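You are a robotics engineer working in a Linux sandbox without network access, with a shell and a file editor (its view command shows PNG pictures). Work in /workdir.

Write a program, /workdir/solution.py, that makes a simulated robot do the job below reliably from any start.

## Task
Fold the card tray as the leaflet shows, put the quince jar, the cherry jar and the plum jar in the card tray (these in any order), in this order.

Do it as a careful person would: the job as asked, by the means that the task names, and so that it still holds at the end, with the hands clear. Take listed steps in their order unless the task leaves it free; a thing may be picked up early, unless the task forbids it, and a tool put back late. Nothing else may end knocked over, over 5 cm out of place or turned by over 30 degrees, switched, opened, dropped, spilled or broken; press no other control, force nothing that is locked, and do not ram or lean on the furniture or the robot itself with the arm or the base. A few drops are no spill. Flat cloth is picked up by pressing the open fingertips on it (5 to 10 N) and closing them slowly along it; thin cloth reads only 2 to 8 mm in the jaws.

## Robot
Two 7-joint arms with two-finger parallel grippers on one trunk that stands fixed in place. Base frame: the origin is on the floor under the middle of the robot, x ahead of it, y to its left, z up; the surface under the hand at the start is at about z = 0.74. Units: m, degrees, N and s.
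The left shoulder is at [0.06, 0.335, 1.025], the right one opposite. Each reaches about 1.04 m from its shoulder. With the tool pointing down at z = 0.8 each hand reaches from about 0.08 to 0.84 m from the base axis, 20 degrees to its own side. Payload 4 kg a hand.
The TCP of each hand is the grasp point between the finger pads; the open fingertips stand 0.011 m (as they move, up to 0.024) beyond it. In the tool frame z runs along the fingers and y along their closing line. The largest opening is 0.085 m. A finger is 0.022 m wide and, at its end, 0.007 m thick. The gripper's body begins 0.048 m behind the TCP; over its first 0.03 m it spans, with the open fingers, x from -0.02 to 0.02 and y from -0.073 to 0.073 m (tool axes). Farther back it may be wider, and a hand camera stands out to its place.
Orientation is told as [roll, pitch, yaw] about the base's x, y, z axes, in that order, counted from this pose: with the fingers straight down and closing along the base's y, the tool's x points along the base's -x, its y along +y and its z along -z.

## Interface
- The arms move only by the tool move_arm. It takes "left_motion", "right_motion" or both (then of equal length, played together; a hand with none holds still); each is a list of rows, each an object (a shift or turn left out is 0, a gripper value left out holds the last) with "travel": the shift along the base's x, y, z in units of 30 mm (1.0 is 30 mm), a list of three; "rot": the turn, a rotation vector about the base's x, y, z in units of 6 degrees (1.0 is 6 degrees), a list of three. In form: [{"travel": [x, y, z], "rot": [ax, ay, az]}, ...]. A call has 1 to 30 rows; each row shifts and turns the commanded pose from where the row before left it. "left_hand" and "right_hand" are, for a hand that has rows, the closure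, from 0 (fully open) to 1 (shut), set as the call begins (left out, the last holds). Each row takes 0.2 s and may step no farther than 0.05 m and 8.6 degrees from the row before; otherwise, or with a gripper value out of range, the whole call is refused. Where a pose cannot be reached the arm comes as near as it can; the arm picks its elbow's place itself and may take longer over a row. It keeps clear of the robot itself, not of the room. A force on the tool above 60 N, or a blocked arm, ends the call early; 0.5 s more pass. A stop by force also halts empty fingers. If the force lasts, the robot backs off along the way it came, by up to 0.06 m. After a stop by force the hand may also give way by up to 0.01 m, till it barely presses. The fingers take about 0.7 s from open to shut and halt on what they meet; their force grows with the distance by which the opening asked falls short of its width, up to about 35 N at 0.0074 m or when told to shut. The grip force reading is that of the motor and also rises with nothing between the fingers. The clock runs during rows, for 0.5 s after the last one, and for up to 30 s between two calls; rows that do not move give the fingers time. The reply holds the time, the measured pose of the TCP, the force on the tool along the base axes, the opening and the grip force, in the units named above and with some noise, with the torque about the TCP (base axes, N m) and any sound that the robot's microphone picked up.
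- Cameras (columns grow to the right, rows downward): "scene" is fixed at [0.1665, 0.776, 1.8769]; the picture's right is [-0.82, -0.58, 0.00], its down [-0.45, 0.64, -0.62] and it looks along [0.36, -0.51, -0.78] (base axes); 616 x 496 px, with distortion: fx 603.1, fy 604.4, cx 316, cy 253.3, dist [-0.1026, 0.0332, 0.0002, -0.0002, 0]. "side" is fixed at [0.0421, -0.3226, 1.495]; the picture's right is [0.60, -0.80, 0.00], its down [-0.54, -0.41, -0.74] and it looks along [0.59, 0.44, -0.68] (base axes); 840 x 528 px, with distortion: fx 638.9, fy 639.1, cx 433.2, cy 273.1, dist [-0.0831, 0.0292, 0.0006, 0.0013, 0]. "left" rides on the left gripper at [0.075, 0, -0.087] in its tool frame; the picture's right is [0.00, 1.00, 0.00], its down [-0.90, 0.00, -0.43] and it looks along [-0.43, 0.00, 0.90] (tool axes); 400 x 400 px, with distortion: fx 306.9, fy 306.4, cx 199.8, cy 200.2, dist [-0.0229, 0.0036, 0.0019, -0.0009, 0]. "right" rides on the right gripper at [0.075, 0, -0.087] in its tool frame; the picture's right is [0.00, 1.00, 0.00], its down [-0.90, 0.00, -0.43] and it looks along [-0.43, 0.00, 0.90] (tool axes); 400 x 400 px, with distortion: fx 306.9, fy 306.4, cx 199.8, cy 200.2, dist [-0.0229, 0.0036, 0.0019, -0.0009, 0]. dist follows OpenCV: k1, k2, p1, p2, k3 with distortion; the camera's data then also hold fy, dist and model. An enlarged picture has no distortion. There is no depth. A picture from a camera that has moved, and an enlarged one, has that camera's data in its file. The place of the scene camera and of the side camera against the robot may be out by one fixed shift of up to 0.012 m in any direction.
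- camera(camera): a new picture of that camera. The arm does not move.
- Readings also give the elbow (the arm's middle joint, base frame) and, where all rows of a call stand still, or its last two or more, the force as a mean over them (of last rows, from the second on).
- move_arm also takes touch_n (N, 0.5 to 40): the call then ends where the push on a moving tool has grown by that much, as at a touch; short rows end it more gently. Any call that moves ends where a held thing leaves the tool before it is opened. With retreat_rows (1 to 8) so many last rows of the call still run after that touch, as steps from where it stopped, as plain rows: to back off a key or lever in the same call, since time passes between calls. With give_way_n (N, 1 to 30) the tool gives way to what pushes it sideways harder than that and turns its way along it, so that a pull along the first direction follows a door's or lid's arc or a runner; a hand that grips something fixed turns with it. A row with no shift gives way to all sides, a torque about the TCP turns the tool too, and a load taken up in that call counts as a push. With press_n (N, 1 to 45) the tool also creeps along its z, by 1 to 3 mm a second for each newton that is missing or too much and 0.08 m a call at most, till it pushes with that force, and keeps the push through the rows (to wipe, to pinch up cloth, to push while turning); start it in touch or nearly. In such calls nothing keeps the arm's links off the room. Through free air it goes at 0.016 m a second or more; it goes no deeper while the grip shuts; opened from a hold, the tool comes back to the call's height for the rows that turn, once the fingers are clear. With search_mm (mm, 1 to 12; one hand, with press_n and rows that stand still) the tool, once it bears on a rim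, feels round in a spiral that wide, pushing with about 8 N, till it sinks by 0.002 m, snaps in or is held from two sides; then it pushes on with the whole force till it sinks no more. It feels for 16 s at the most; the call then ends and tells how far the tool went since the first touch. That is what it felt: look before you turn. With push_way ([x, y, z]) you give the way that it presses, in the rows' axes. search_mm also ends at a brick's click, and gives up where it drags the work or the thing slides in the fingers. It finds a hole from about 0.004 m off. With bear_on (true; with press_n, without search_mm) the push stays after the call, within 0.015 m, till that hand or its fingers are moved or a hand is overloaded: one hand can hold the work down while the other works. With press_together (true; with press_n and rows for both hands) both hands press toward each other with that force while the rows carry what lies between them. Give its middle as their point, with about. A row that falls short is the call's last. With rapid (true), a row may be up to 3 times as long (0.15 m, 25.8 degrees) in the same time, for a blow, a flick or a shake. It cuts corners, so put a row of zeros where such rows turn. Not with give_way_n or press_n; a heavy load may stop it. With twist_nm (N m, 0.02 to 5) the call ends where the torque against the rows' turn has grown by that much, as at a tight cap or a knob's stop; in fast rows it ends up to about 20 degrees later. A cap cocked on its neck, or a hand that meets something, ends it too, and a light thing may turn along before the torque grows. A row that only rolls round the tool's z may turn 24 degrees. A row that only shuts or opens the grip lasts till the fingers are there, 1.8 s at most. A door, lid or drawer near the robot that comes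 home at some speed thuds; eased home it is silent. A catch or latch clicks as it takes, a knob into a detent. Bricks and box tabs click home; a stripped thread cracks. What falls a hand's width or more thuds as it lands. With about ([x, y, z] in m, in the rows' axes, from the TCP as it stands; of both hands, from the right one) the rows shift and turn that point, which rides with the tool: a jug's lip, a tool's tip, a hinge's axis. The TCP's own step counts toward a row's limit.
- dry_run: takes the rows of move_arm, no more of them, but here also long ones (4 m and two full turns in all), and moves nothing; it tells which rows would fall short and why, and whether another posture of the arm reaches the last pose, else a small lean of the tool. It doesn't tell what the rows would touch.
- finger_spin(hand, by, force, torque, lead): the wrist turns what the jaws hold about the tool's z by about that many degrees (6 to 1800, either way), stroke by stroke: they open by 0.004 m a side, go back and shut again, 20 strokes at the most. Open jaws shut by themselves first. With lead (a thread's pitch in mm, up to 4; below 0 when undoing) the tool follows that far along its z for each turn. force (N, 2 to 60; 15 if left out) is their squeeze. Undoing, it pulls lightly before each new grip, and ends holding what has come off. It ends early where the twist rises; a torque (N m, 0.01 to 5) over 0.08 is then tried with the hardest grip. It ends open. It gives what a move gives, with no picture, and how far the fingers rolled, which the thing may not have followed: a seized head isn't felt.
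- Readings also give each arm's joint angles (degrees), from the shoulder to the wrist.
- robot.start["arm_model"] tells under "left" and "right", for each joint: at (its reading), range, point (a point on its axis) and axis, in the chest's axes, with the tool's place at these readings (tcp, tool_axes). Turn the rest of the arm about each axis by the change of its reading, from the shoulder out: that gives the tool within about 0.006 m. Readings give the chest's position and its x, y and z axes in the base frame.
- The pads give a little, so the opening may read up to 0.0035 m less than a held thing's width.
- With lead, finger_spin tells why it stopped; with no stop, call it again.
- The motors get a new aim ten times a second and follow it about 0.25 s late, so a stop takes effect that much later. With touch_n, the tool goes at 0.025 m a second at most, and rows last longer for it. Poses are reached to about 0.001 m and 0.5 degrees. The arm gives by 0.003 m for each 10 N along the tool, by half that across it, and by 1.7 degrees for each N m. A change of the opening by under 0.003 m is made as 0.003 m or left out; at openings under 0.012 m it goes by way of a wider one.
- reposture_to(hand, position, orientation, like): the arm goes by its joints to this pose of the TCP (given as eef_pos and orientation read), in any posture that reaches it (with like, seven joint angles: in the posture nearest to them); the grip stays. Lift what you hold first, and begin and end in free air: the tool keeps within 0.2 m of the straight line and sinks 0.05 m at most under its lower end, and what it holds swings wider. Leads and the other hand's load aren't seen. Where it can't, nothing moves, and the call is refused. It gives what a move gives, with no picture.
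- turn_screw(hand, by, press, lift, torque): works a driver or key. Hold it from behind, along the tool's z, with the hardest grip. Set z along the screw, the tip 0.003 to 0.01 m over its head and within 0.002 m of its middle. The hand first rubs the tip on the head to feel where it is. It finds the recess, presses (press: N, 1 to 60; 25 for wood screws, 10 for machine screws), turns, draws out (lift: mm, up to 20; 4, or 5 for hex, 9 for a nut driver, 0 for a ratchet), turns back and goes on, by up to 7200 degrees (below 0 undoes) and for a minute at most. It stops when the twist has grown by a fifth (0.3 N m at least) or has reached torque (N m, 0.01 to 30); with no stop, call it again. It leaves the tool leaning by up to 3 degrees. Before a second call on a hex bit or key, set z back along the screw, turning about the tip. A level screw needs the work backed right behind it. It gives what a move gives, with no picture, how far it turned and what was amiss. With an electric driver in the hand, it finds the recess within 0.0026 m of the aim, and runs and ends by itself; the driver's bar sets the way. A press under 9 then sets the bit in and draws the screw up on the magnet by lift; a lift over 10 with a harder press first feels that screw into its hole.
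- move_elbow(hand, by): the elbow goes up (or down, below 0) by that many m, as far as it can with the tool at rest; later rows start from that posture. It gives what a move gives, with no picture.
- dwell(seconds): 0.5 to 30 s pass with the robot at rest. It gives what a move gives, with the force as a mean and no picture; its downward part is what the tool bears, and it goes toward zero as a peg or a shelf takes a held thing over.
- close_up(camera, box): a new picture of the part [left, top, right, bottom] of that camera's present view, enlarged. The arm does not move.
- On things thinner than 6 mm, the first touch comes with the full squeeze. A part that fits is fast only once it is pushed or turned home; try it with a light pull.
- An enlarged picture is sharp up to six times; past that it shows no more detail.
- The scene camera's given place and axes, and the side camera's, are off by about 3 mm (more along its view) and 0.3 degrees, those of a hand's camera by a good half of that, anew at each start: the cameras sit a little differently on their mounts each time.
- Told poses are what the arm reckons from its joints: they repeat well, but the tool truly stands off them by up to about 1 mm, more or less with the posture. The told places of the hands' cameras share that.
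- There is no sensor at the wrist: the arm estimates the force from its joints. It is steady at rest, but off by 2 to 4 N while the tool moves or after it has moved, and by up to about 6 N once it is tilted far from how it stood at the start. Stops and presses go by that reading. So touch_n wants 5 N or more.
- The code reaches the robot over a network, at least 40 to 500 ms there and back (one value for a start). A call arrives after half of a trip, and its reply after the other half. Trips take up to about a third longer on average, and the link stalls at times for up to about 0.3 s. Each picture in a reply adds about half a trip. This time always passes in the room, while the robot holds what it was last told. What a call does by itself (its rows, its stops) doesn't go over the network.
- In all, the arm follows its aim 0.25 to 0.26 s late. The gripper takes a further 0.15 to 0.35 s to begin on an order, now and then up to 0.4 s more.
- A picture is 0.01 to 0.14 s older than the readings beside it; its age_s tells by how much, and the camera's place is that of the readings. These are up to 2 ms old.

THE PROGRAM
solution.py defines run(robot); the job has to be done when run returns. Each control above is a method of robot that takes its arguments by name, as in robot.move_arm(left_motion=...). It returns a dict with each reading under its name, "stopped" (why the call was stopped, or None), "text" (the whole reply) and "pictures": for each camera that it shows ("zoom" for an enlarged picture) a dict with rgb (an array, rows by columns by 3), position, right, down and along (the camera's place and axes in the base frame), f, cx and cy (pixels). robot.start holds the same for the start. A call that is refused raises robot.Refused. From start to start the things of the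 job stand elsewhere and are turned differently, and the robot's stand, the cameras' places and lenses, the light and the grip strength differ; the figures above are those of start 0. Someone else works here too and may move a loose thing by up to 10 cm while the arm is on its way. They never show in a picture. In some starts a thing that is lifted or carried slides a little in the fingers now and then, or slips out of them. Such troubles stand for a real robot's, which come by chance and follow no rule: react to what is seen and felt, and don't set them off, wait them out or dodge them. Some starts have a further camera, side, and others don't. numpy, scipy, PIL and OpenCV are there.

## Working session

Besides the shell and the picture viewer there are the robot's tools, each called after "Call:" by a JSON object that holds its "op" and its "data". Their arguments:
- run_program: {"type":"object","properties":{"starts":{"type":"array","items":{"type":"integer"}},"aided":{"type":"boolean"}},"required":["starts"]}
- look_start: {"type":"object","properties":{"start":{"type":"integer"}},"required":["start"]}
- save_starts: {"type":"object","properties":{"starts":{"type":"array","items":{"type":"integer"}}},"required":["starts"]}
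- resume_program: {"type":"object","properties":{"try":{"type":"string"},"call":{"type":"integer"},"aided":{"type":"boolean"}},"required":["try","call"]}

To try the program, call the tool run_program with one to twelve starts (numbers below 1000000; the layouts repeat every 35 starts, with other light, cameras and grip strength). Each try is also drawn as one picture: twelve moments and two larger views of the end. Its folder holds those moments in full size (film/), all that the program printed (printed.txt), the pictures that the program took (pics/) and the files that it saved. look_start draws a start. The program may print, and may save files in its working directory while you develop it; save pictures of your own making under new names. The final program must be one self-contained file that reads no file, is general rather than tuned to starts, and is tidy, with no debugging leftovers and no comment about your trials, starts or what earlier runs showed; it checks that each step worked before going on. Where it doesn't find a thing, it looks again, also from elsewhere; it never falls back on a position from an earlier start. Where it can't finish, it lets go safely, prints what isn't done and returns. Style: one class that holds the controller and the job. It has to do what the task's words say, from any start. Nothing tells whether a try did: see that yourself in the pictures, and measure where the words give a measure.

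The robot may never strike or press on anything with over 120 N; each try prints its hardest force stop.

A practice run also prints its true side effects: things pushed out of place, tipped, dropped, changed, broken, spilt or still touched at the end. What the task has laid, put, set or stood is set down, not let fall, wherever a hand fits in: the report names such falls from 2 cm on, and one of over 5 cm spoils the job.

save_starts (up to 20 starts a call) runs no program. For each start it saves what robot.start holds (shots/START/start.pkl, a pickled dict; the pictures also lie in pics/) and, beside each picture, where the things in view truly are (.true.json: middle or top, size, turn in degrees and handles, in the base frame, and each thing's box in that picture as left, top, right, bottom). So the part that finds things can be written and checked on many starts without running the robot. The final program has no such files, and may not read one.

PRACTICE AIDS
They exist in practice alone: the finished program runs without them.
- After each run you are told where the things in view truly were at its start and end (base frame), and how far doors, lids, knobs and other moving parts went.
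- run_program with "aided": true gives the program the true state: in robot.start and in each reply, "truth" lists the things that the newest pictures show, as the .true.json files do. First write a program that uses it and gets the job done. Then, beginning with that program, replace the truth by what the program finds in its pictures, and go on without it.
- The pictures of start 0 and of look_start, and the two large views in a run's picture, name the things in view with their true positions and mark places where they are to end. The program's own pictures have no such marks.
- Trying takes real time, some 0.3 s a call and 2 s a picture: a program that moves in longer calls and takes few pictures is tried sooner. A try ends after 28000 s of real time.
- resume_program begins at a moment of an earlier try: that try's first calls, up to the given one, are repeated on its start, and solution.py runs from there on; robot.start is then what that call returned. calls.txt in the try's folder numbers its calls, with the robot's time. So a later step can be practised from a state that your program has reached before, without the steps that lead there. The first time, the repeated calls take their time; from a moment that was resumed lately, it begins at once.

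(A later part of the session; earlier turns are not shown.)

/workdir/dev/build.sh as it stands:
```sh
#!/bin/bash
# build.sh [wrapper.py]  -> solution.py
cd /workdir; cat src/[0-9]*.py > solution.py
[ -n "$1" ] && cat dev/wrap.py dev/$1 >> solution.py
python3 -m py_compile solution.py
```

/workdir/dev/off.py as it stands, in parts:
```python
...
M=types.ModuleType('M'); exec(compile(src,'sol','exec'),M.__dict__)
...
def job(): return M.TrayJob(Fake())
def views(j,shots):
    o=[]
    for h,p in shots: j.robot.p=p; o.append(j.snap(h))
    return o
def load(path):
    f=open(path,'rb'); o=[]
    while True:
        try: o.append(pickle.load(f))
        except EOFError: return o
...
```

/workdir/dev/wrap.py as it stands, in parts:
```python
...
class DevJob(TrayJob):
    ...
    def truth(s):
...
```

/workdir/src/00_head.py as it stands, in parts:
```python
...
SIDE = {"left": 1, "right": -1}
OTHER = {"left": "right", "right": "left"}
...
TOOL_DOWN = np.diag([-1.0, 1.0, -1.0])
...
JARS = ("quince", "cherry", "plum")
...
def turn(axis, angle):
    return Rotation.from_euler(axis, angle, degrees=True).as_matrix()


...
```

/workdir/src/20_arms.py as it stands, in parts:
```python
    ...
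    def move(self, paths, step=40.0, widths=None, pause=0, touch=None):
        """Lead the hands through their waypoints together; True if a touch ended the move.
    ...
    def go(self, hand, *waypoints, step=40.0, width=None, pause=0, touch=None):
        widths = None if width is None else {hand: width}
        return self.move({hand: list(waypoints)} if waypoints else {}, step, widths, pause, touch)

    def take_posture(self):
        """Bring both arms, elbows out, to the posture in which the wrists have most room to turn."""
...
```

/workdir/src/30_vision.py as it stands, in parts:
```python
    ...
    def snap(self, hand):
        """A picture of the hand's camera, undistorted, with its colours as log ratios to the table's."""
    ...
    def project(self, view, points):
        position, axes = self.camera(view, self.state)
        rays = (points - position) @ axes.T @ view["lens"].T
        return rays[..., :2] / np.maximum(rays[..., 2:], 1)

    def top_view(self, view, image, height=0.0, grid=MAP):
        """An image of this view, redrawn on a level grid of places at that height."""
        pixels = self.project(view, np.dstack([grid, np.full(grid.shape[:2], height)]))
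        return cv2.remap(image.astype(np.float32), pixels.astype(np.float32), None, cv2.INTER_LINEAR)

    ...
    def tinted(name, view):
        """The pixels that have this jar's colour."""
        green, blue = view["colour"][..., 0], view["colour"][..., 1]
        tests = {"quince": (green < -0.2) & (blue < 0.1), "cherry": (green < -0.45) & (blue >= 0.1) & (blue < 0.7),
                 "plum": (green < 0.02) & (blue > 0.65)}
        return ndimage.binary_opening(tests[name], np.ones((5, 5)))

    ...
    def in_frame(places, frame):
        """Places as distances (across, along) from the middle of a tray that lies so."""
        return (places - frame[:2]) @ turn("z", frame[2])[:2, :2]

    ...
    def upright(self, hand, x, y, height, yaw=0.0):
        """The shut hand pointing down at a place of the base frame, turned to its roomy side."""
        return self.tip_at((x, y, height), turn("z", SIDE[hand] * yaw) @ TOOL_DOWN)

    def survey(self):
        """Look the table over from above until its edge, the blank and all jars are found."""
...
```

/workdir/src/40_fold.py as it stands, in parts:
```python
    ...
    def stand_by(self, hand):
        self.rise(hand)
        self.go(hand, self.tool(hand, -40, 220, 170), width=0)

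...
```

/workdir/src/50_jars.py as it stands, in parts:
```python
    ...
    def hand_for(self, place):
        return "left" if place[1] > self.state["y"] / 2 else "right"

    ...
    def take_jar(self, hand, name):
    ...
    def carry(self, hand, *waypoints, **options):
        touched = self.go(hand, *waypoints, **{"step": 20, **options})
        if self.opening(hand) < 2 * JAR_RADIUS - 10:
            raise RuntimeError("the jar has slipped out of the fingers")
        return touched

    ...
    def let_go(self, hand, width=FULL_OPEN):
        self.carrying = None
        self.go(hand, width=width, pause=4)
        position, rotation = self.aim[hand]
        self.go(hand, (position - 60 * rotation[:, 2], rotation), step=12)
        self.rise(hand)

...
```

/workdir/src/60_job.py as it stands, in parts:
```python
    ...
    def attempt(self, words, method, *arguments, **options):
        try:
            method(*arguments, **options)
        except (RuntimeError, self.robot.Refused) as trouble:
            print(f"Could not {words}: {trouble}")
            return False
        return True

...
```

View /workdir/view/a.png

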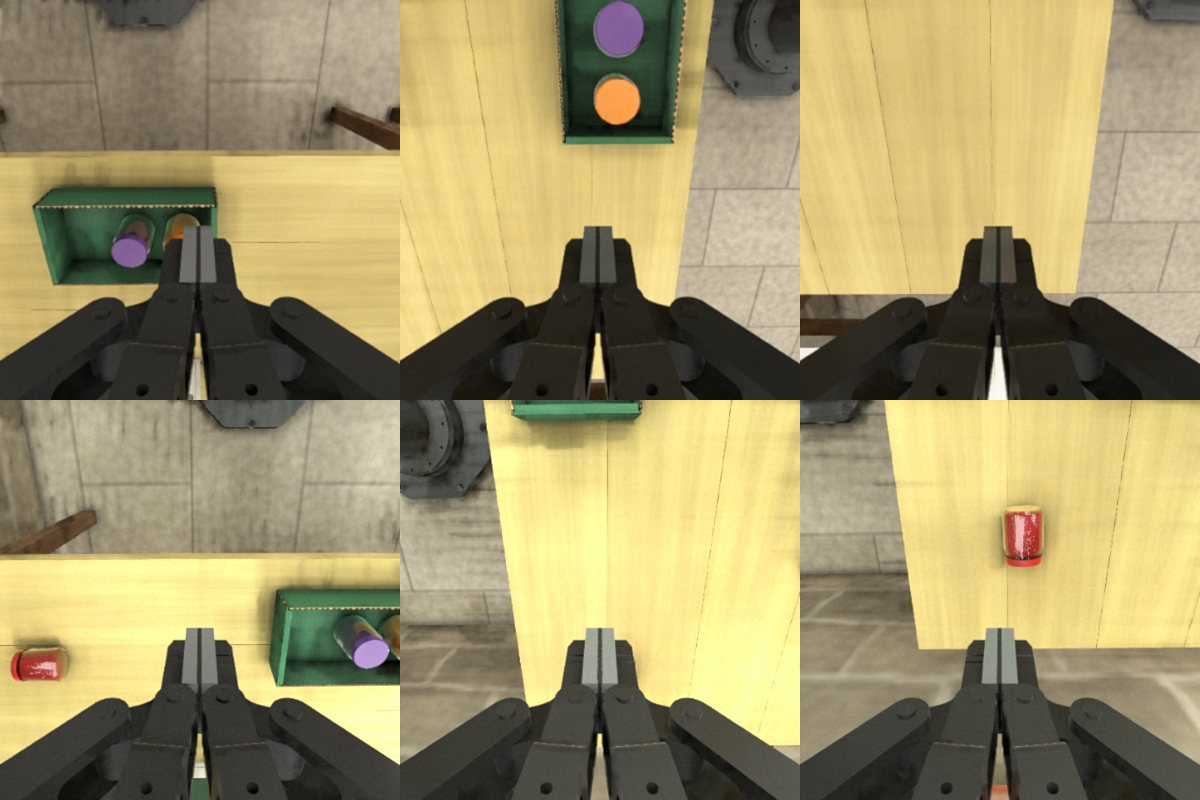

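```bash
cd /workdir; python3 - <<'P'
import cv2,numpy as np,glob
a=cv2.imread('view/a.png')
c1=cv2.resize(a[490:590,975:1075],None,fx=4,fy=4,interpolation=cv2.INTER_CUBIC)
c2=cv2.resize(a[615:715,0:100],None,fx=4,fy=4,interpolation=cv2.INTER_CUBIC)
c3=cv2.resize(a[190:290,100:200],None,fx=4,fy=4,interpolation=cv2.INTER_CUBIC)
top=np.hstack([c1,c2,c3])
ims=[cv2.resize(cv2.imread(f'shots/{i}/pics/000_scene.png'),(400,320)) for i in (0,1,2,8,13,21)]
cv2.imwrite('view/b.png',np.vstack([top,np.hstack(ims[:3]),np.hstack(ims[3:])]))
P
```

```text
(no output)
```

View /workdir/view/b.png

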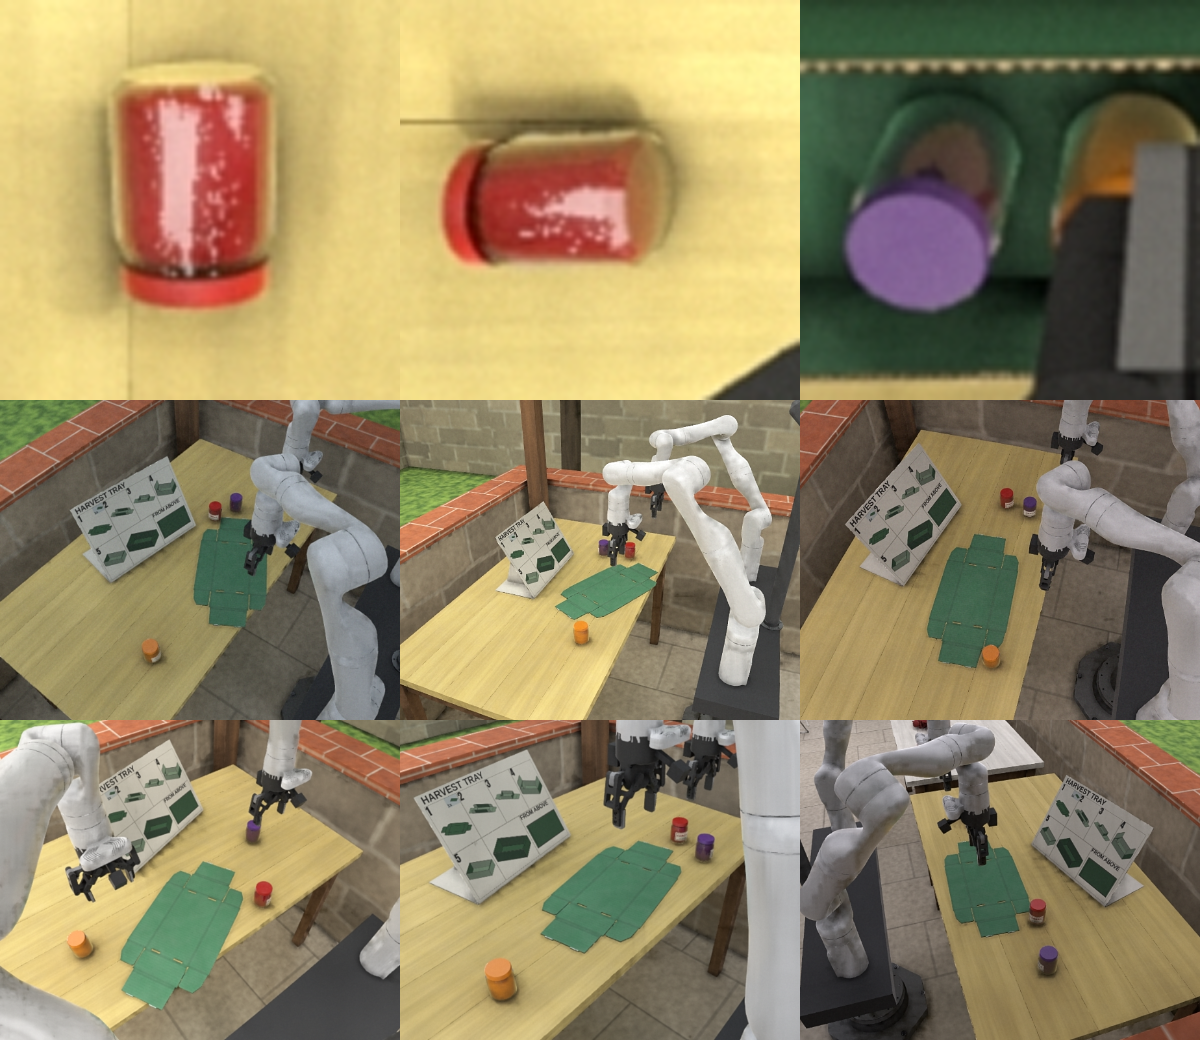

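```bash
cd /workdir; cat > dev/topple.py <<'E'
def topple(j,name,yaw):
    hand=j.hand_for(j.jars[name]); j.stand_by(OTHER[hand]); j.take_jar(hand,name)
    p,R=j.aim[hand]
    if R[2,2]>-0.99: p=p-[70,0,0]
    R0=turn('z',SIDE[hand]*yaw)@TOOL_DOWN
    R1=turn('z',SIDE[hand]*yaw)@turn('y',50)@TOOL_DOWN
    j.carry(hand,(p+[0,0,25],R),(p+[0,0,25],R0),(p+[0,0,14],R1),(p+[0,0,7],R1))
    j.let_go(hand); j.stand_by(hand)
def run(robot):
    j=DevJob(robot); j.survey(); out=[]
    rng=np.random.default_rng(int(j.state['x']))
    for name in JARS:
        j.attempt('topple',topple,j,name,rng.uniform(100,200))
    j.take_posture(); n=len(j.shots)
    for x,y,yaw in [(390, 170, 0), (590, 170, 90), (590, 410, 90)]:
        j.move({hand: [j.upright(hand, x, side * y, 320, yaw)] for hand, side in SIDE.items()},widths=dict.fromkeys(SIDE, 0))
        for h in SIDE: j.snap(h)
    out.append(('survey',j.shots[n:],dict(j.T)))
    for name in JARS:
        c=j.truth()[name][:2]; hand=j.hand_for(c); j.stand_by(OTHER[hand]); n=len(j.shots)
        for yaw in (0,90,180,270):
            R=turn('z',SIDE[hand]*yaw)@TOOL_DOWN
            for d in ((-60,50) if yaw<100 else (50,)):
                if j.attempt('go',j.go,hand,(np.r_[c,150]+R[:,0]*d,R),width=85,pause=1): j.snap(hand)
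        j.go(hand,(np.r_[c-[50,0],170],turn('z',SIDE[hand]*135)@TOOL_DOWN)); j.stand_by(hand)
        out.append((name,j.shots[n:],dict(j.T)))
    pickle.dump(out,open('lying.pkl','wb'))
E
dev/build.sh topple.py
```

```text
(no output)
```

Call:
{"op": "run_program", "data": {"starts": [8,13,21], "aided": true}}

```text
start 8: the program ran to its end; ended at 212 s after 100 calls; force stops 0; side effects: none; picture: runs/056_start8/film.png
truly, at the start (base frame, m): card tray middle [0.487, 0.026, 0.741], turned 118.0 degrees; quince jar middle [0.588, 0.311, 0.776], turned 84.0 degrees; card tray inside top [0.484, 0.024, 0.743], turned 118.0 degrees; cherry jar middle [0.413, -0.214, 0.776], turned -50.0 degrees; plum jar middle [0.647, -0.387, 0.776], turned 80.0 degrees; card tray right front ear middle [0.501, 0.204, 0.741], turned to 0.0 degrees (shut 90.0, open 0.0); card tray left back ear middle [0.474, -0.152, 0.741], turned to 0.0 degrees (shut 90.0, open 0.0); card tray left inner wall middle [0.594, -0.171, 0.741], turned to 0.0 degrees (shut 90.0, open 0.0); card tray left wall top middle [0.578, -0.141, 0.741], turned to 0.0 degrees (shut 90.0, open 0.0); card tray right outer wall middle [0.414, 0.162, 0.741], turned to 0.0 degrees (shut 90.0, open 0.0); card tray right wall top middle [0.397, 0.193, 0.741], turned to 0.0 degrees (shut 90.0, open 0.0); card tray left outer wall middle [0.561, -0.11, 0.741], turned to 0.0 degrees (shut 90.0, open 0.0); card tray right inner wall middle [0.381, 0.223, 0.741], turned to 0.0 degrees (shut 90.0, open 0.0); card tray front wall middle [0.574, 0.073, 0.741], turned to 0.0 degrees (shut 90.0, open 0.0); card tray right back ear middle [0.331, 0.111, 0.741], turned to 0.0 degrees (shut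 90.0, open 0.0); card tray left front ear middle [0.644, -0.06, 0.741], turned to 0.0 degrees (shut 90.0, open 0.0)
truly, at the end (base frame, m): card tray middle [0.487, 0.026, 0.741], turned 118.0 degrees; quince jar middle [0.571, 0.312, 0.767], turned -91.0 degrees; card tray inside top [0.484, 0.024, 0.743], turned 118.0 degrees; cherry jar middle [0.397, -0.211, 0.767], turned -108.0 degrees; plum jar middle [0.647, -0.387, 0.776], turned 80.0 degrees; card tray right inner wall middle [0.381, 0.223, 0.741], turned to 0.0 degrees (shut 90.0, open 0.0); card tray right wall top middle [0.397, 0.193, 0.741], turned to 0.0 degrees (shut 90.0, open 0.0); card tray left inner wall middle [0.594, -0.171, 0.741], turned to 0.0 degrees (shut 90.0, open 0.0); card tray left wall top middle [0.578, -0.141, 0.741], turned to 0.0 degrees (shut 90.0, open 0.0); card tray right outer wall middle [0.414, 0.162, 0.741], turned to 0.0 degrees (shut 90.0, open 0.0); card tray left outer wall middle [0.561, -0.11, 0.741], turned to 0.0 degrees (shut 90.0, open 0.0); card tray right back ear middle [0.331, 0.111, 0.741], turned to 0.0 degrees (shut 90.0, open 0.0); card tray left back ear middle [0.474, -0.152, 0.741], turned to 0.0 degrees (shut 90.0, open 0.0); card tray right front ear middle [0.501, 0.204, 0.741], turned to 0.0 degrees (shut 90.0, open 0.0); card tray left front ear middle [0.644, -0.06, 0.741], turned to 0.0 degrees (shut 90.0, open 0.0); card tray back wall middle [0.401, -0.021, 0.741], turned to 0.0 degrees (shut 90.0, open 0.0)
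truly, parts that move: card tray right front ear turns from 90 (shut) to 0 (open) degrees: 0 at the start, 0 to 0 on the way, 0 at the end; card tray left back ear turns from 90 (shut) to 0 (open) degrees: 0 at the start, 0 to 0 on the way, 0 at the end; card tray left inner wall turns from 90 (shut) to 0 (open) degrees: 0 at the start, 0 to 0 on the way, 0 at the end; card tray left wall top turns from 90 (shut) to 0 (open) degrees: 0 at the start, 0 to 0 on the way, 0 at the end; card tray right outer wall turns from 90 (shut) to 0 (open) degrees: 0 at the start, 0 to 0 on the way, 0 at the end; card tray right wall top turns from 90 (shut) to 0 (open) degrees: 0 at the start, 0 to 0 on the way, 0 at the end; card tray left outer wall turns from 90 (shut) to 0 (open) degrees: 0 at the start, 0 to 0 on the way, 0 at the end; card tray right inner wall turns from 90 (shut) to 0 (open) degrees: 0 at the start, 0 to 0 on the way, 0 at the end
Could not topple the right hand fell short of a pose
Could not topple the right hand fell short of a pose

start 13: the program ran to its end; ended at 194 s after 112 calls; force stops 0; side effects: none; picture: runs/056_start13/film.png
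truly, at the start (base frame, m): card tray middle [0.592, -0.007, 0.741], turned -80.0 degrees; quince jar middle [0.536, 0.417, 0.776], turned 20.0 degrees; card tray inside top [0.596, -0.006, 0.743], turned -80.0 degrees; cherry jar middle [0.605, -0.337, 0.776], turned -116.0 degrees; plum jar middle [0.489, -0.294, 0.776], turned -55.0 degrees; card tray right front ear middle [0.523, -0.171, 0.741], turned to 0.0 degrees (shut 90.0, open 0.0); card tray right wall top middle [0.626, -0.193, 0.741], turned to 0.0 degrees (shut 90.0, open 0.0); card tray right inner wall middle [0.632, -0.227, 0.741], turned to 0.0 degrees (shut 90.0, open 0.0); card tray right outer wall middle [0.619, -0.159, 0.741], turned to 0.0 degrees (shut 90.0, open 0.0); card tray front wall middle [0.495, -0.024, 0.741], turned to 0.0 degrees (shut 90.0, open 0.0); card tray left front ear middle [0.47, 0.123, 0.741], turned to 0.0 degrees (shut 90.0, open 0.0); card tray right back ear middle [0.714, -0.137, 0.741], turned to 0.0 degrees (shut 90.0, open 0.0); card tray left outer wall middle [0.564, 0.146, 0.741], turned to 0.0 degrees (shut 90.0, open 0.0); card tray left wall top middle [0.558, 0.18, 0.741], turned to 0.0 degrees (shut 90.0, open 0.0); card tray left inner wall middle [0.552, 0.214, 0.741], turned to 0.0 degrees (shut 90.0, open 0.0); card tray back wall middle [0.688, 0.011, 0.741], turned to 0.0 degrees (shut 90.0, open 0.0)
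truly, at the end (base frame, m): card tray middle [0.592, -0.007, 0.741], turned -80.0 degrees; quince jar middle [0.523, 0.428, 0.767], turned 41.0 degrees; card tray inside top [0.596, -0.006, 0.743], turned -80.0 degrees; cherry jar middle [0.603, -0.353, 0.767], turned 138.0 degrees; plum jar middle [0.481, -0.307, 0.767], turned -31.0 degrees; card tray left inner wall middle [0.552, 0.214, 0.741], turned to 0.0 degrees (shut 90.0, open 0.0); card tray left wall top middle [0.558, 0.18, 0.741], turned to 0.0 degrees (shut 90.0, open 0.0); card tray right inner wall middle [0.632, -0.227, 0.741], turned to 0.0 degrees (shut 90.0, open 0.0); card tray right wall top middle [0.626, -0.193, 0.741], turned to 0.0 degrees (shut 90.0, open 0.0); card tray left outer wall middle [0.564, 0.146, 0.741], turned to 0.0 degrees (shut 90.0, open 0.0); card tray right outer wall middle [0.619, -0.159, 0.741], turned to 0.0 degrees (shut 90.0, open 0.0); card tray left front ear middle [0.47, 0.123, 0.741], turned to 0.0 degrees (shut 90.0, open 0.0); card tray right front ear middle [0.523, -0.171, 0.741], turned to 0.0 degrees (shut 90.0, open 0.0); card tray left back ear middle [0.66, 0.158, 0.741], turned to 0.0 degrees (shut 90.0, open 0.0); card tray right back ear middle [0.714, -0.137, 0.741], turned to 0.0 degrees (shut 90.0, open 0.0); card tray front wall middle [0.495, -0.024, 0.741], turned to 0.0 degrees (shut 90.0, open 0.0)
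truly, parts that move: card tray right front ear turns from 90 (shut) to 0 (open) degrees: 0 at the start, 0 to 0 on the way, 0 at the end; card tray right wall top turns from 90 (shut) to 0 (open) degrees: 0 at the start, 0 to 0 on the way, 0 at the end; card tray right inner wall turns from 90 (shut) to 0 (open) degrees: 0 at the start, 0 to 0 on the way, 0 at the end; card tray right outer wall turns from 90 (shut) to 0 (open) degrees: 0 at the start, 0 to 0 on the way, 0 at the end; card tray front wall turns from 90 (shut) to 0 (open) degrees: 0 at the start, 0 to 0 on the way, 0 at the end; card tray left front ear turns from 90 (shut) to 0 (open) degrees: 0 at the start, 0 to 0 on the way, 0 at the end; card tray right back ear turns from 90 (shut) to 0 (open) degrees: 0 at the start, 0 to 0 on the way, 0 at the end; card tray left outer wall turns from 90 (shut) to 0 (open) degrees: 0 at the start, 0 to 0 on the way, 0 at the end

start 21: the program ran to its end; ended at 202 s after 111 calls; force stops 0; side effects: none; picture: runs/056_start21/film.png
truly, at the start (base frame, m): card tray middle [0.527, -0.089, 0.741], turned -94.0 degrees; quince jar middle [0.575, 0.307, 0.776], turned 43.0 degrees; card tray inside top [0.531, -0.089, 0.743], turned -94.0 degrees; cherry jar middle [0.637, -0.321, 0.776], turned -34.0 degrees; plum jar middle [0.597, -0.507, 0.776], turned -101.0 degrees; card tray right wall top middle [0.513, -0.278, 0.741], turned to 0.0 degrees (shut 90.0, open 0.0); card tray right inner wall middle [0.51, -0.312, 0.741], turned to 0.0 degrees (shut 90.0, open 0.0); card tray right outer wall middle [0.515, -0.243, 0.741], turned to 0.0 degrees (shut 90.0, open 0.0); card tray right front ear middle [0.419, -0.231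, 0.741], turned to 0.0 degrees (shut 90.0, open 0.0); card tray left front ear middle [0.442, 0.068, 0.741], turned to 0.0 degrees (shut 90.0, open 0.0); card tray right back ear middle [0.612, -0.245, 0.741], turned to 0.0 degrees (shut 90.0, open 0.0); card tray left wall top middle [0.541, 0.1, 0.741], turned to 0.0 degrees (shut 90.0, open 0.0); card tray left outer wall middle [0.538, 0.066, 0.741], turned to 0.0 degrees (shut 90.0, open 0.0); card tray left inner wall middle [0.544, 0.135, 0.741], turned to 0.0 degrees (shut 90.0, open 0.0); card tray front wall middle [0.429, -0.082, 0.741], turned to 0.0 degrees (shut 90.0, open 0.0); card tray left back ear middle [0.634, 0.053, 0.741], turned to 0.0 degrees (shut 90.0, open 0.0)
truly, at the end (base frame, m): card tray middle [0.527, -0.089, 0.741], turned -94.0 degrees; quince jar middle [0.568, 0.322, 0.767], turned 42.0 degrees; card tray inside top [0.531, -0.089, 0.743], turned -94.0 degrees; cherry jar middle [0.628, -0.333, 0.767], turned -16.0 degrees; plum jar middle [0.592, -0.522, 0.767], turned 163.0 degrees; card tray left inner wall middle [0.544, 0.135, 0.741], turned to 0.0 degrees (shut 90.0, open 0.0); card tray right inner wall middle [0.51, -0.312, 0.741], turned to 0.0 degrees (shut 90.0, open 0.0); card tray left wall top middle [0.541, 0.1, 0.741], turned to 0.0 degrees (shut 90.0, open 0.0); card tray right wall top middle [0.513, -0.278, 0.741], turned to 0.0 degrees (shut 90.0, open 0.0); card tray left outer wall middle [0.538, 0.066, 0.741], turned to 0.0 degrees (shut 90.0, open 0.0); card tray right outer wall middle [0.515, -0.243, 0.741], turned to 0.0 degrees (shut 90.0, open 0.0); card tray right front ear middle [0.419, -0.231, 0.741], turned to 0.0 degrees (shut 90.0, open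 0.0); card tray left front ear middle [0.442, 0.068, 0.741], turned to 0.0 degrees (shut 90.0, open 0.0); card tray left back ear middle [0.634, 0.053, 0.741], turned to 0.0 degrees (shut 90.0, open 0.0); card tray right back ear middle [0.612, -0.245, 0.741], turned to 0.0 degrees (shut 90.0, open 0.0); card tray front wall middle [0.429, -0.082, 0.741], turned to 0.0 degrees (shut 90.0, open 0.0)
truly, parts that move: card tray right wall top turns from 90 (shut) to 0 (open) degrees: 0 at the start, 0 to 0 on the way, 0 at the end; card tray right inner wall turns from 90 (shut) to 0 (open) degrees: 0 at the start, 0 to 0 on the way, 0 at the end; card tray right outer wall turns from 90 (shut) to 0 (open) degrees: 0 at the start, 0 to 0 on the way, 0 at the end; card tray right front ear turns from 90 (shut) to 0 (open) degrees: 0 at the start, 0 to 0 on the way, 0 at the end; card tray left front ear turns from 90 (shut) to 0 (open) degrees: 0 at the start, 0 to 0 on the way, 0 at the end; card tray right back ear turns from 90 (shut) to 0 (open) degrees: 0 at the start, 0 to 0 on the way, 0 at the end; card tray left wall top turns from 90 (shut) to 0 (open) degrees: 0 at the start, 0 to 0 on the way, 0 at the end; card tray left outer wall turns from 90 (shut) to 0 (open) degrees: 0 at the start, 0 to 0 on the way, 0 at the end
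```

```bash
cd /workdir; python3 - <<'P'
import sys; sys.path.insert(0,'dev')
from off import *
import cv2
rows=[]
for r in ('056_start8','056_start13','056_start21'):
    D=pickle.load(open(f'runs/{r}/lying.pkl','rb')); j=job()
    for name,shots,T in D[1:]:
        c=np.array(T[name+' jar']['centre'])*1000-M.TABLE_TOP
        row=[]
        for v,(h,p) in zip(views(j,shots),shots):
            u=j.project(v,c).astype(int)
            im=np.pad(np.asarray(p['rgb']),((200,200),(200,200),(0,0)))
            m=np.pad(j.tinted(name,v),200)
            cr=im[u[1]+130:u[1]+270,u[0]+130:u[0]+270].copy(); mm=m[u[1]+130:u[1]+270,u[0]+130:u[0]+270]
            row.append(cr)
            if len(row) in (1,4): row.append(np.dstack([mm*255]*3).astype(np.uint8))
        row+= [np.zeros((140,140,3),np.uint8)]*(8-len(row))
        rows.append(np.hstack(row))
cv2.imwrite('view/a.png',np.vstack(rows)[...,::-1])
P
```

```text
(no output)
```

View /workdir/view/a.png

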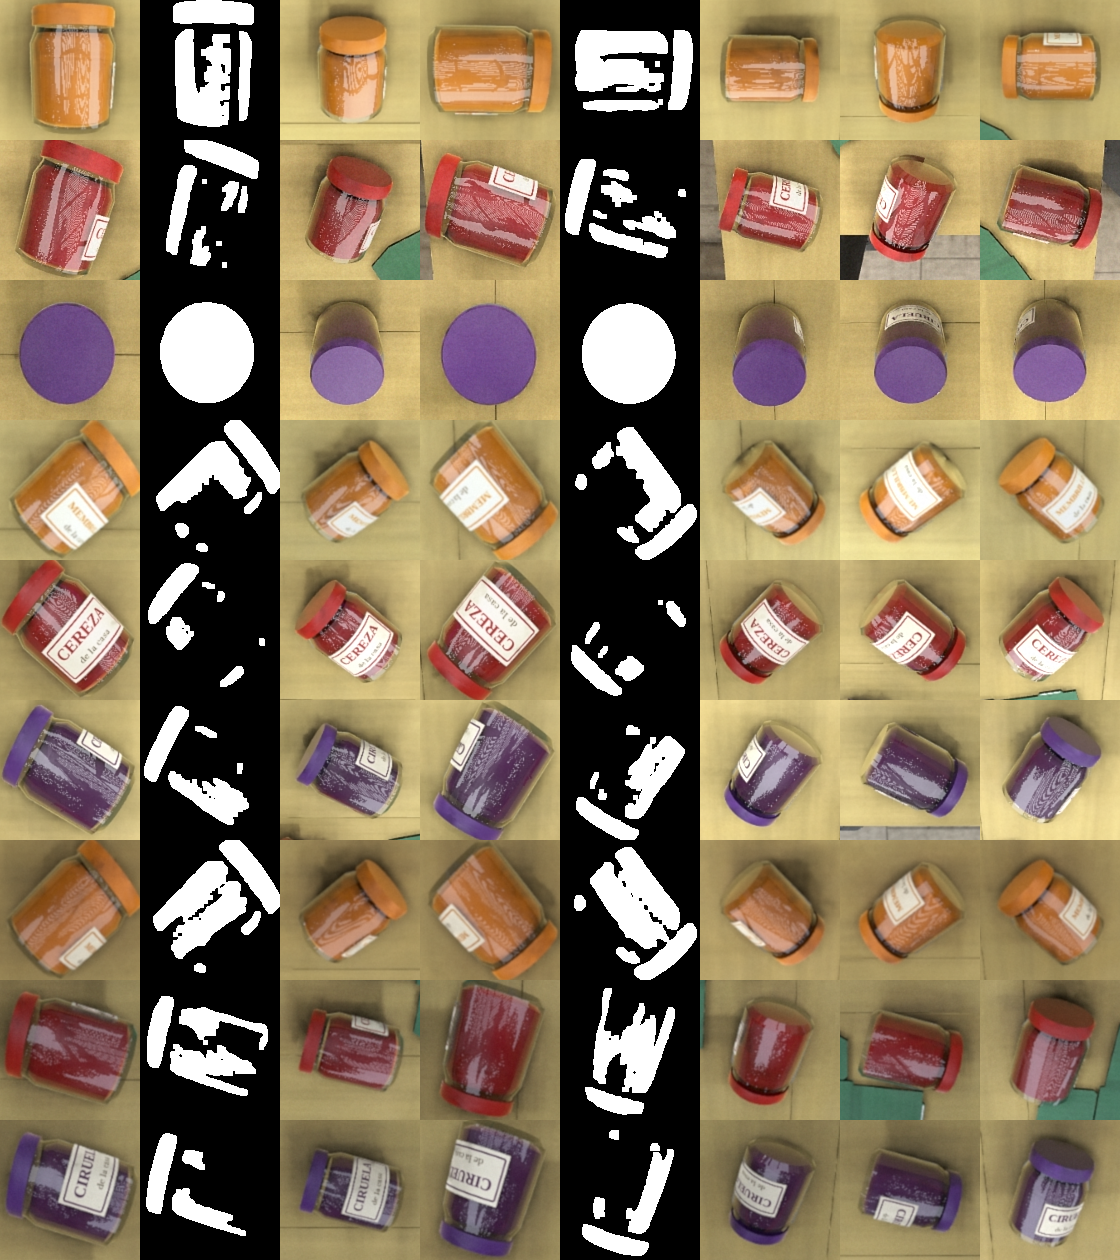

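```bash
cd /workdir; cat > dev/ly.py <<'P'
import sys; sys.path.insert(0,'dev')
from off import *
import cv2
HUE={'quince':(-1,-0.6),'cherry':(-1,0.3),'plum':(-0.3,1)}
rows=[]
for r in ('056_start8','056_start13','056_start21'):
    D=pickle.load(open(f'runs/{r}/lying.pkl','rb')); j=job(); row=[]
    views(j,D[0][1])
    for name,shots,T in D[1:]:
        c=np.array(T[name+' jar']['centre'])*1000-M.TABLE_TOP
        g=c[:2]+np.moveaxis(np.mgrid[-60:61:1,-60:61:1],0,-1)
        v=views(j,shots)[0]
        a=j.top_view(v,v['colour'][...,0],40,g); b=j.top_view(v,v['colour'][...,1],40,g)
        print(r,name,np.percentile(a,[2,10,50,90,98])*100,np.percentile(b,[2,10,50,90,98])*100)
        for im in (0.5+a/2.5,0.5+b/3, np.hypot(a,b)/np.percentile(np.hypot(a,b),98)): row.append(np.clip(im,0,1)*255)
    rows.append(np.hstack(row))
cv2.imwrite('view/a.png',np.vstack(rows))
P
python3 dev/ly.py
```

```text
056_start8 quince [-39.5 -30.   -2.    0.    0. ] [-54.2 -22.5  -1.2   0.5  18.1]
056_start8 cherry [-86.2 -48.4  -0.9   1.   53.5] [-4.  -1.9  0.1 40.8 44.5]
056_start8 plum [-25.6 -22.4  -0.5   0.1   0.6] [ -4.   -2.3   0.   98.9 103.6]
056_start13 quince [-39.8 -24.8  -1.2   0.    7.2] [-56.2 -11.5  -0.9   6.9  34.3]
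056_start13 cherry [-97.1 -28.8  -0.9   0.    7.6] [-4.9 -3.   0.  35.7 43.1]
056_start13 plum [-40.  -13.5  -0.1   0.8   5.1] [-2.6 -1.2  0.7 62.7 91.9]
056_start21 quince [-42.1 -29.4  -2.    0.    0.2] [-55.2 -11.8  -0.7   3.9  26.3]
056_start21 cherry [-108.1  -61.4   -1.2    0.    55.4] [-2.5 -1.5  0.1 44.8 48.9]
056_start21 plum [-36.1  -8.9  -0.5   0.7   7.7] [-2.4 -1.2  0.1 54.4 95.8][ WARN:0@0.741] global loadsave.cpp:1063 imwrite_ Unsupported depth image for selected encoder is fallbacked to CV_8U.
```

View /workdir/view/a.png

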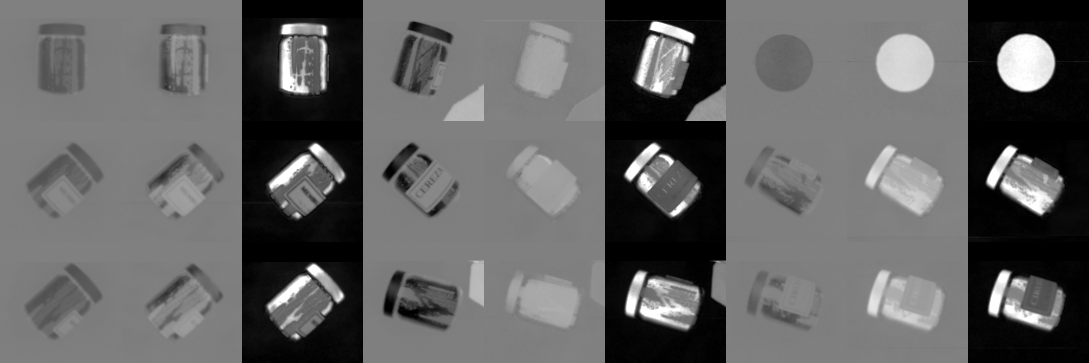

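```bash
cd /workdir; cat > dev/ly.py <<'P'
import sys; sys.path.insert(0,'dev')
from off import *
import cv2
from scipy import ndimage
from scipy.spatial.transform import Rotation
MAP=M.MAP
def sscore(j,name,view):
    reach = int(24 * 1.4 / 2)
    radius = np.hypot(*np.mgrid[-reach:reach + 1, -reach:reach + 1]) * 2
    disc = np.clip((24 - radius) / 2 + 0.5, 0, 1)
    ring = np.clip((24 * 1.35 - radius) / 2, 0, 1) - disc
    kernel = (disc / disc.sum() - 0.6 * ring / ring.sum()).astype(np.float32)
    tinted = j.tinted(name, view)
    if tinted.sum() < 200: return 0
    brightness = view["colour"][..., 2]
    lid = tinted * np.clip((brightness - np.percentile(brightness[tinted], 75)) / 0.15 + 2, 0, 1)
    return cv2.GaussianBlur(cv2.filter2D(j.top_view(view, lid, 72), -1, kernel), (0, 0), 1).max()
def lie(j,view,place):
    offsets=np.moveaxis(np.mgrid[-80:81,-80:81],0,-1)
    green,blue=view['colour'][...,0],view['colour'][...,1]
    strength=j.top_view(view,np.hypot(green,blue)*(green<0.08),38,place+offsets)
    strength=np.minimum(strength/np.percentile(strength[30:-30,30:-30],96),1).astype(np.float32)
    fits=[]
    for heading in range(0,360,4):
        along,across=np.moveaxis(j.in_frame(offsets[35:-35,35:-35],np.array([0,0,heading])),-1,0)
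        lid=(abs(along-31.5)<4)&(abs(across)<22); body=(abs(along+6)<24)&(abs(across)<21)
        neck=(abs(along-24)<2)&(abs(across)<24); around=(abs(along-2)<42)&(abs(across)<32)&~((abs(along-2)<36)&(abs(across)<26))
        k=sum(w*m/m.sum() for w,m in ((1,lid),(0.6,body),(-0.6,neck),(-1,around)))
        s=cv2.filter2D(strength,-1,k.astype(np.float32),borderType=cv2.BORDER_CONSTANT)
        fits.append((s.max(),heading,place+offsets[np.unravel_index(s.argmax(),s.shape)]))
    best=max(fits,key=lambda f:f[0]); opp=max(f[0] for f in fits if abs((f[1]-best[1]+180)%360-180)>40)
    return best,opp
for r in ('056_start8','056_start13','056_start21'):
    D=pickle.load(open(f'runs/{r}/lying.pkl','rb')); j=job(); row=[]
    sv=views(j,D[0][1])
    for name,shots,T in D[1:]:
        c=np.array(T[name+' jar']['centre'])*1000-M.TABLE_TOP
        vs=views(j,shots)
        print(r,name,T[name+' jar']['tilt'],T[name+' jar']['yaw'],'standing score',np.array([sscore(j,name,v)*100 for v in sv+vs]).round())
        ev=ndimage.gaussian_filter(sum(j.top_view(v,j.tinted(name,v),30) for v in sv),8)
        print('   coarse',round(ev.max(),2),MAP[np.unravel_index(ev.argmax(),ev.shape)]-c[:2],round(ev[int((c[0]-200)/2),int((c[1]+800)/2)],2))
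        t=time.time()
        for v in vs:
            (s,h,p),o=lie(j,v,c[:2]+[7,-9]); print(f'      {s:.2f}/{o:.2f} {h} {p-c[:2]}',end='')
        print(f' {time.time()-t:.1f}')
P
python3 dev/ly.py
```

```text
056_start8 quince 90 -91.0 standing score [46.  0. 38.  0. 48.  0. 38. 36. 43. 37. 45. 45.]
   coarse 1.91 [ 3. -6.] 1.85
      0.86/0.70 180 [0. 1.]      0.65/0.61 92 [  9. -48.]      0.86/0.73 180 [1. 0.]      0.89/0.68 184 [ 1. -7.]      0.66/0.60 356 [1. 3.]      0.72/0.72 272 [ 7. 17.] 0.8
056_start8 cherry 90 -108.0 standing score [ 0. 23.  0. 33.  0.  0. 18. 21. 25. 31. 20. 19.]
   coarse 0.78 [-23.   1.] 0.45
      1.20/0.87 164 [ 1. -2.]      0.81/0.59 160 [ 4. -5.]      1.18/0.85 160 [-1. -2.]      1.09/0.85 164 [2. 4.]      0.75/0.58 160 [0. 1.]      0.94/0.73 164 [ 1. -5.] 0.8
056_start8 plum 0 80.0 standing score [ 0. 77.  0. 61.  0. 86. 86. 85. 86. 83. 85. 85.]
   coarse 1.86 [ 13. -17.] 1.33
      0.63/0.61 356 [-9. -1.]      0.66/0.63 356 [ 9. -2.]      0.61/0.60 260 [1. 8.]      0.65/0.63 268 [ -1. -10.]      0.65/0.64 184 [-9.  1.]      0.63/0.62 88 [1. 8.] 0.8
056_start13 quince 90 41.0 standing score [47.  0. 29.  0. 33.  0. 33. 39. 38. 23. 27. 55.]
   coarse 1.54 [-9. -4.] 1.39
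      0.87/0.78 132 [1. 2.]      0.63/0.56 44 [-36. -39.]      0.78/0.76 132 [-2.  2.]      0.65/0.59 40 [-35. -43.]      0.61/0.60 308 [0. 4.]      0.65/0.62 44 [-19.   9.] 0.8
056_start13 cherry 90 138.0 standing score [ 0.  0.  0.  0.  0. 11. 13. 21. 15. 12. 15. 17.]
   coarse 0.4 [-17. -23.] 0.17
      1.03/0.83 228 [ 1. -1.]      0.68/0.59 232 [1. 4.]      0.96/0.80 228 [-1. -2.]      0.66/0.61 32 [-54. -42.]      0.69/0.63 52 [-3. -9.]      0.72/0.56 224 [ 6. -1.] 0.8
056_start13 plum 90 -31.0 standing score [ 0. 19.  0. 23.  0. 23. 18. 19. 23. 17. 23. 15.]
   coarse 0.97 [ -9. -27.] 0.59
      1.18/0.85 240 [ 1. -1.]      0.91/0.76 240 [1. 2.]      1.13/0.79 240 [ 0. -3.]      0.72/0.65 236 [ 0. -3.]      0.90/0.69 244 [-1. -3.]      0.80/0.55 236 [5. 2.] 0.8
056_start21 quince 90 42.0 standing score [44.  0. 48.  0. 48.  0. 37. 43. 44. 33. 37. 46.]
   coarse 2.03 [-10.   0.] 1.88
      0.92/0.76 132 [1. 1.]      0.64/0.57 44 [-36. -40.]      0.86/0.77 132 [-2.  2.]      0.67/0.62 44 [-33. -44.]      0.59/0.56 128 [ 39. -46.]      0.62/0.62 324 [-51.  45.] 0.8
056_start21 cherry 90 -16.0 standing score [ 0. 25.  0. 21.  0. 28. 26. 30. 25. 26. 25. 19.]
   coarse 1.27 [ 4. -7.] 1.22
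      1.09/0.78 252 [ 0. -1.]      1.17/0.85 256 [-4.  2.]      1.00/0.71 256 [-2.  0.]      0.72/0.61 252 [-3. -2.]      0.95/0.73 260 [1. 0.]      0.84/0.60 252 [3. 6.] 0.8
056_start21 plum 90 163.0 standing score [ 0.  0.  0.  0.  0. 17. 21. 19. 23. 23. 25. 17.]
   coarse 0.44 [-10. -34.] 0.11
      1.06/0.86 252 [0. 0.]      1.01/0.87 252 [-2.  2.]      1.01/0.80 252 [-1.  0.]      0.63/0.62 68 [-6. -9.]      0.96/0.78 256 [1. 0.]      0.75/0.55 252 [3. 7.] 0.8
```

```bash
cd /workdir; cat > dev/ly2.py <<'P'
exec(open('dev/ly.py').read().split("for r in (")[0])
H={}
ims=[]
for r in ('056_start8','056_start13','056_start21'):
    D=pickle.load(open(f'runs/{r}/lying.pkl','rb')); j=job(); sv=views(j,D[0][1])
    for name,shots,T in D[1:]:
        if T[name+' jar']['tilt']<50: continue
        c=np.array(T[name+' jar']['centre'])*1000-M.TABLE_TOP
        vs=views(j,shots)
        for v in (vs[0],vs[2]):
            (s,h,p),o=lie(j,v,c[:2])
            off=np.moveaxis(np.mgrid[-50:51,-40:41],0,-1)
            g=c[:2]+off@M.turn('z',h)[:2,:2].T
            green,blue=v['colour'][...,0],v['colour'][...,1]
            st=j.top_view(v,np.hypot(green,blue)*(green<0.08),38,g); st=np.minimum(st/np.percentile(st,96),1)
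            H.setdefault(name,[]).append(st)
for n,l in H.items():
    m=np.mean(l,0); ims.append(cv2.resize(m,None,fx=4,fy=4,interpolation=cv2.INTER_NEAREST)*255)
    print(n,'mid',(m[10:95:2,30:51].mean(1)*10).round().astype(int)); print(n,'rim',((m[10:95:2,18:24].mean(1)+m[10:95:2,57:63].mean(1))*5).round().astype(int))
print(np.arange(-40,45,2))
cv2.imwrite('view/a.png',np.hstack(ims).astype(np.uint8))
P
python3 dev/ly2.py
```

```text
quince mid [1 1 1 2 4 5 5 5 5 5 5 5 5 5 5 4 4 4 5 5 4 5 4 5 5 5 5 5 5 4 4 4 3 4 5 6 7 7 7 4 3 2 1]
quince rim [0 0 1 1 2 3 6 8 7 7 7 7 7 7 6 6 6 6 7 7 7 7 7 7 7 7 7 7 7 7 6 4 3 5 7 8 8 8 6 3 1 1 0]
cherry mid [0 0 1 2 5 6 6 6 6 6 6 6 5 5 5 5 5 6 6 6 6 6 6 6 6 6 6 6 6 6 6 5 3 4 7 9 9 9 8 5 2 1 1]
cherry rim [0 0 0 0 1 4 6 6 6 5 5 5 4 4 4 4 5 5 5 5 5 5 5 6 7 7 7 7 7 6 4 2 2 4 8 9 9 8 5 1 1 0 0]
plum mid [0 0 1 2 4 6 6 6 6 5 6 5 5 5 5 5 5 6 6 6 5 5 5 5 6 6 6 6 6 6 6 6 4 4 7 9 9 9 9 7 2 0 0]
plum rim [0 0 0 0 1 3 5 6 6 5 5 5 5 5 5 5 5 5 5 5 5 4 5 5 6 6 6 6 6 5 4 2 1 4 9 9 9 9 7 2 0 0 0]
[-40 -38 -36 -34 -32 -30 -28 -26 -24 -22 -20 -18 -16 -14 -12 -10  -8  -6  -4  -2   0   2   4   6   8  10  12  14  16  18  20  22  24  26  28  30  32  34  36  38  40  42  44]
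```

View /workdir/view/a.png

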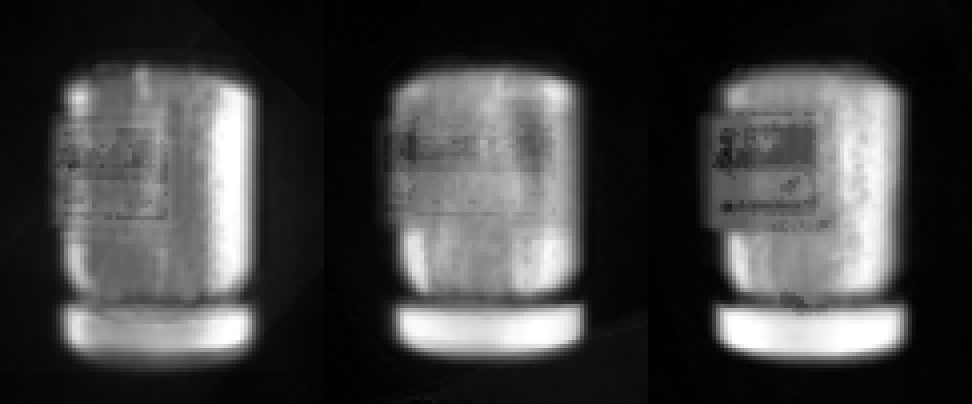

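```bash
cd /workdir; python3 - <<'P'
s=open('dev/ly.py').read()
a=s.index("        lid=(abs(along-31.5)"); b=s.index("        s=cv2.filter2D(strength")
s=s[:a]+'''        across=abs(across)
        k=0
        for w,(lo,hi),(i,o) in PARTS:
            m=(along>lo)&(along<hi)&(across>=i)&(across<o); k=k+w*m/m.sum()
'''+s[b:]
s=s.replace("MAP=M.MAP","MAP=M.MAP\nPARTS=[(1,(27.5,35.5),(0,22)),(0.8,(-28,19),(0,21)),(-0.9,(21.5,25.5),(10,26)),(-0.5,(-36,40),(26,33)),(-0.3,(39,46),(0,26)),(-0.3,(-42,-34),(0,26))]")
s=s.replace("for v in vs:\n","for v in vs[:4]:\n").replace("        print(r,name,T[name+' jar']['tilt'],T[name+' jar']['yaw'],'standing","        if 0: print(r,name,T[name+' jar']['tilt'],T[name+' jar']['yaw'],'standing").replace("print('   coarse'","if 0: print('   coarse'")
open('dev/ly.py','w').write(s)
P
python3 dev/ly.py
```

```text
      0.92/0.66 180 [0. 1.]      0.61/0.56 96 [ 15. -47.]      0.90/0.68 180 [1. 0.]      0.93/0.64 184 [ 1. -8.] 0.6
      1.33/0.81 160 [ 0. -4.]      0.79/0.60 160 [ 3. -5.]      1.28/0.78 160 [-1. -1.]      1.16/0.78 164 [1. 2.] 0.6
      0.68/0.68 168 [-3. -1.]      0.64/0.61 176 [11. -2.]      0.68/0.68 232 [-5. -8.]      0.68/0.59 84 [ -1. -13.] 0.6
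      0.91/0.73 132 [1. 2.]      0.60/0.58 120 [-14. -11.]      0.83/0.71 132 [-2.  2.]      0.56/0.55 40 [-35. -42.] 0.6
      1.08/0.76 228 [ 1. -1.]      0.68/0.63 52 [-5. -2.]      1.00/0.82 228 [ 0. -3.]      0.67/0.54 44 [-6. -5.] 0.6
      1.31/0.80 240 [ 1. -1.]      1.01/0.70 240 [0. 2.]      1.21/0.78 240 [ 0. -2.]      0.71/0.70 56 [-6. -9.] 0.6
      0.96/0.72 132 [1. 1.]      0.58/0.56 44 [-35. -40.]      0.91/0.72 132 [-2.  2.]      0.61/0.60 136 [-3.  0.] 0.6
      1.20/0.73 252 [ 0. -1.]      1.30/0.80 256 [-3.  1.]      1.12/0.67 256 [-1. -1.]      0.84/0.63 252 [-2. -2.] 0.6
      1.17/0.82 252 [0. 0.]      1.09/0.82 252 [-2.  2.]      1.06/0.78 252 [-1.  0.]      0.68/0.65 252 [-2.  0.] 0.6
```

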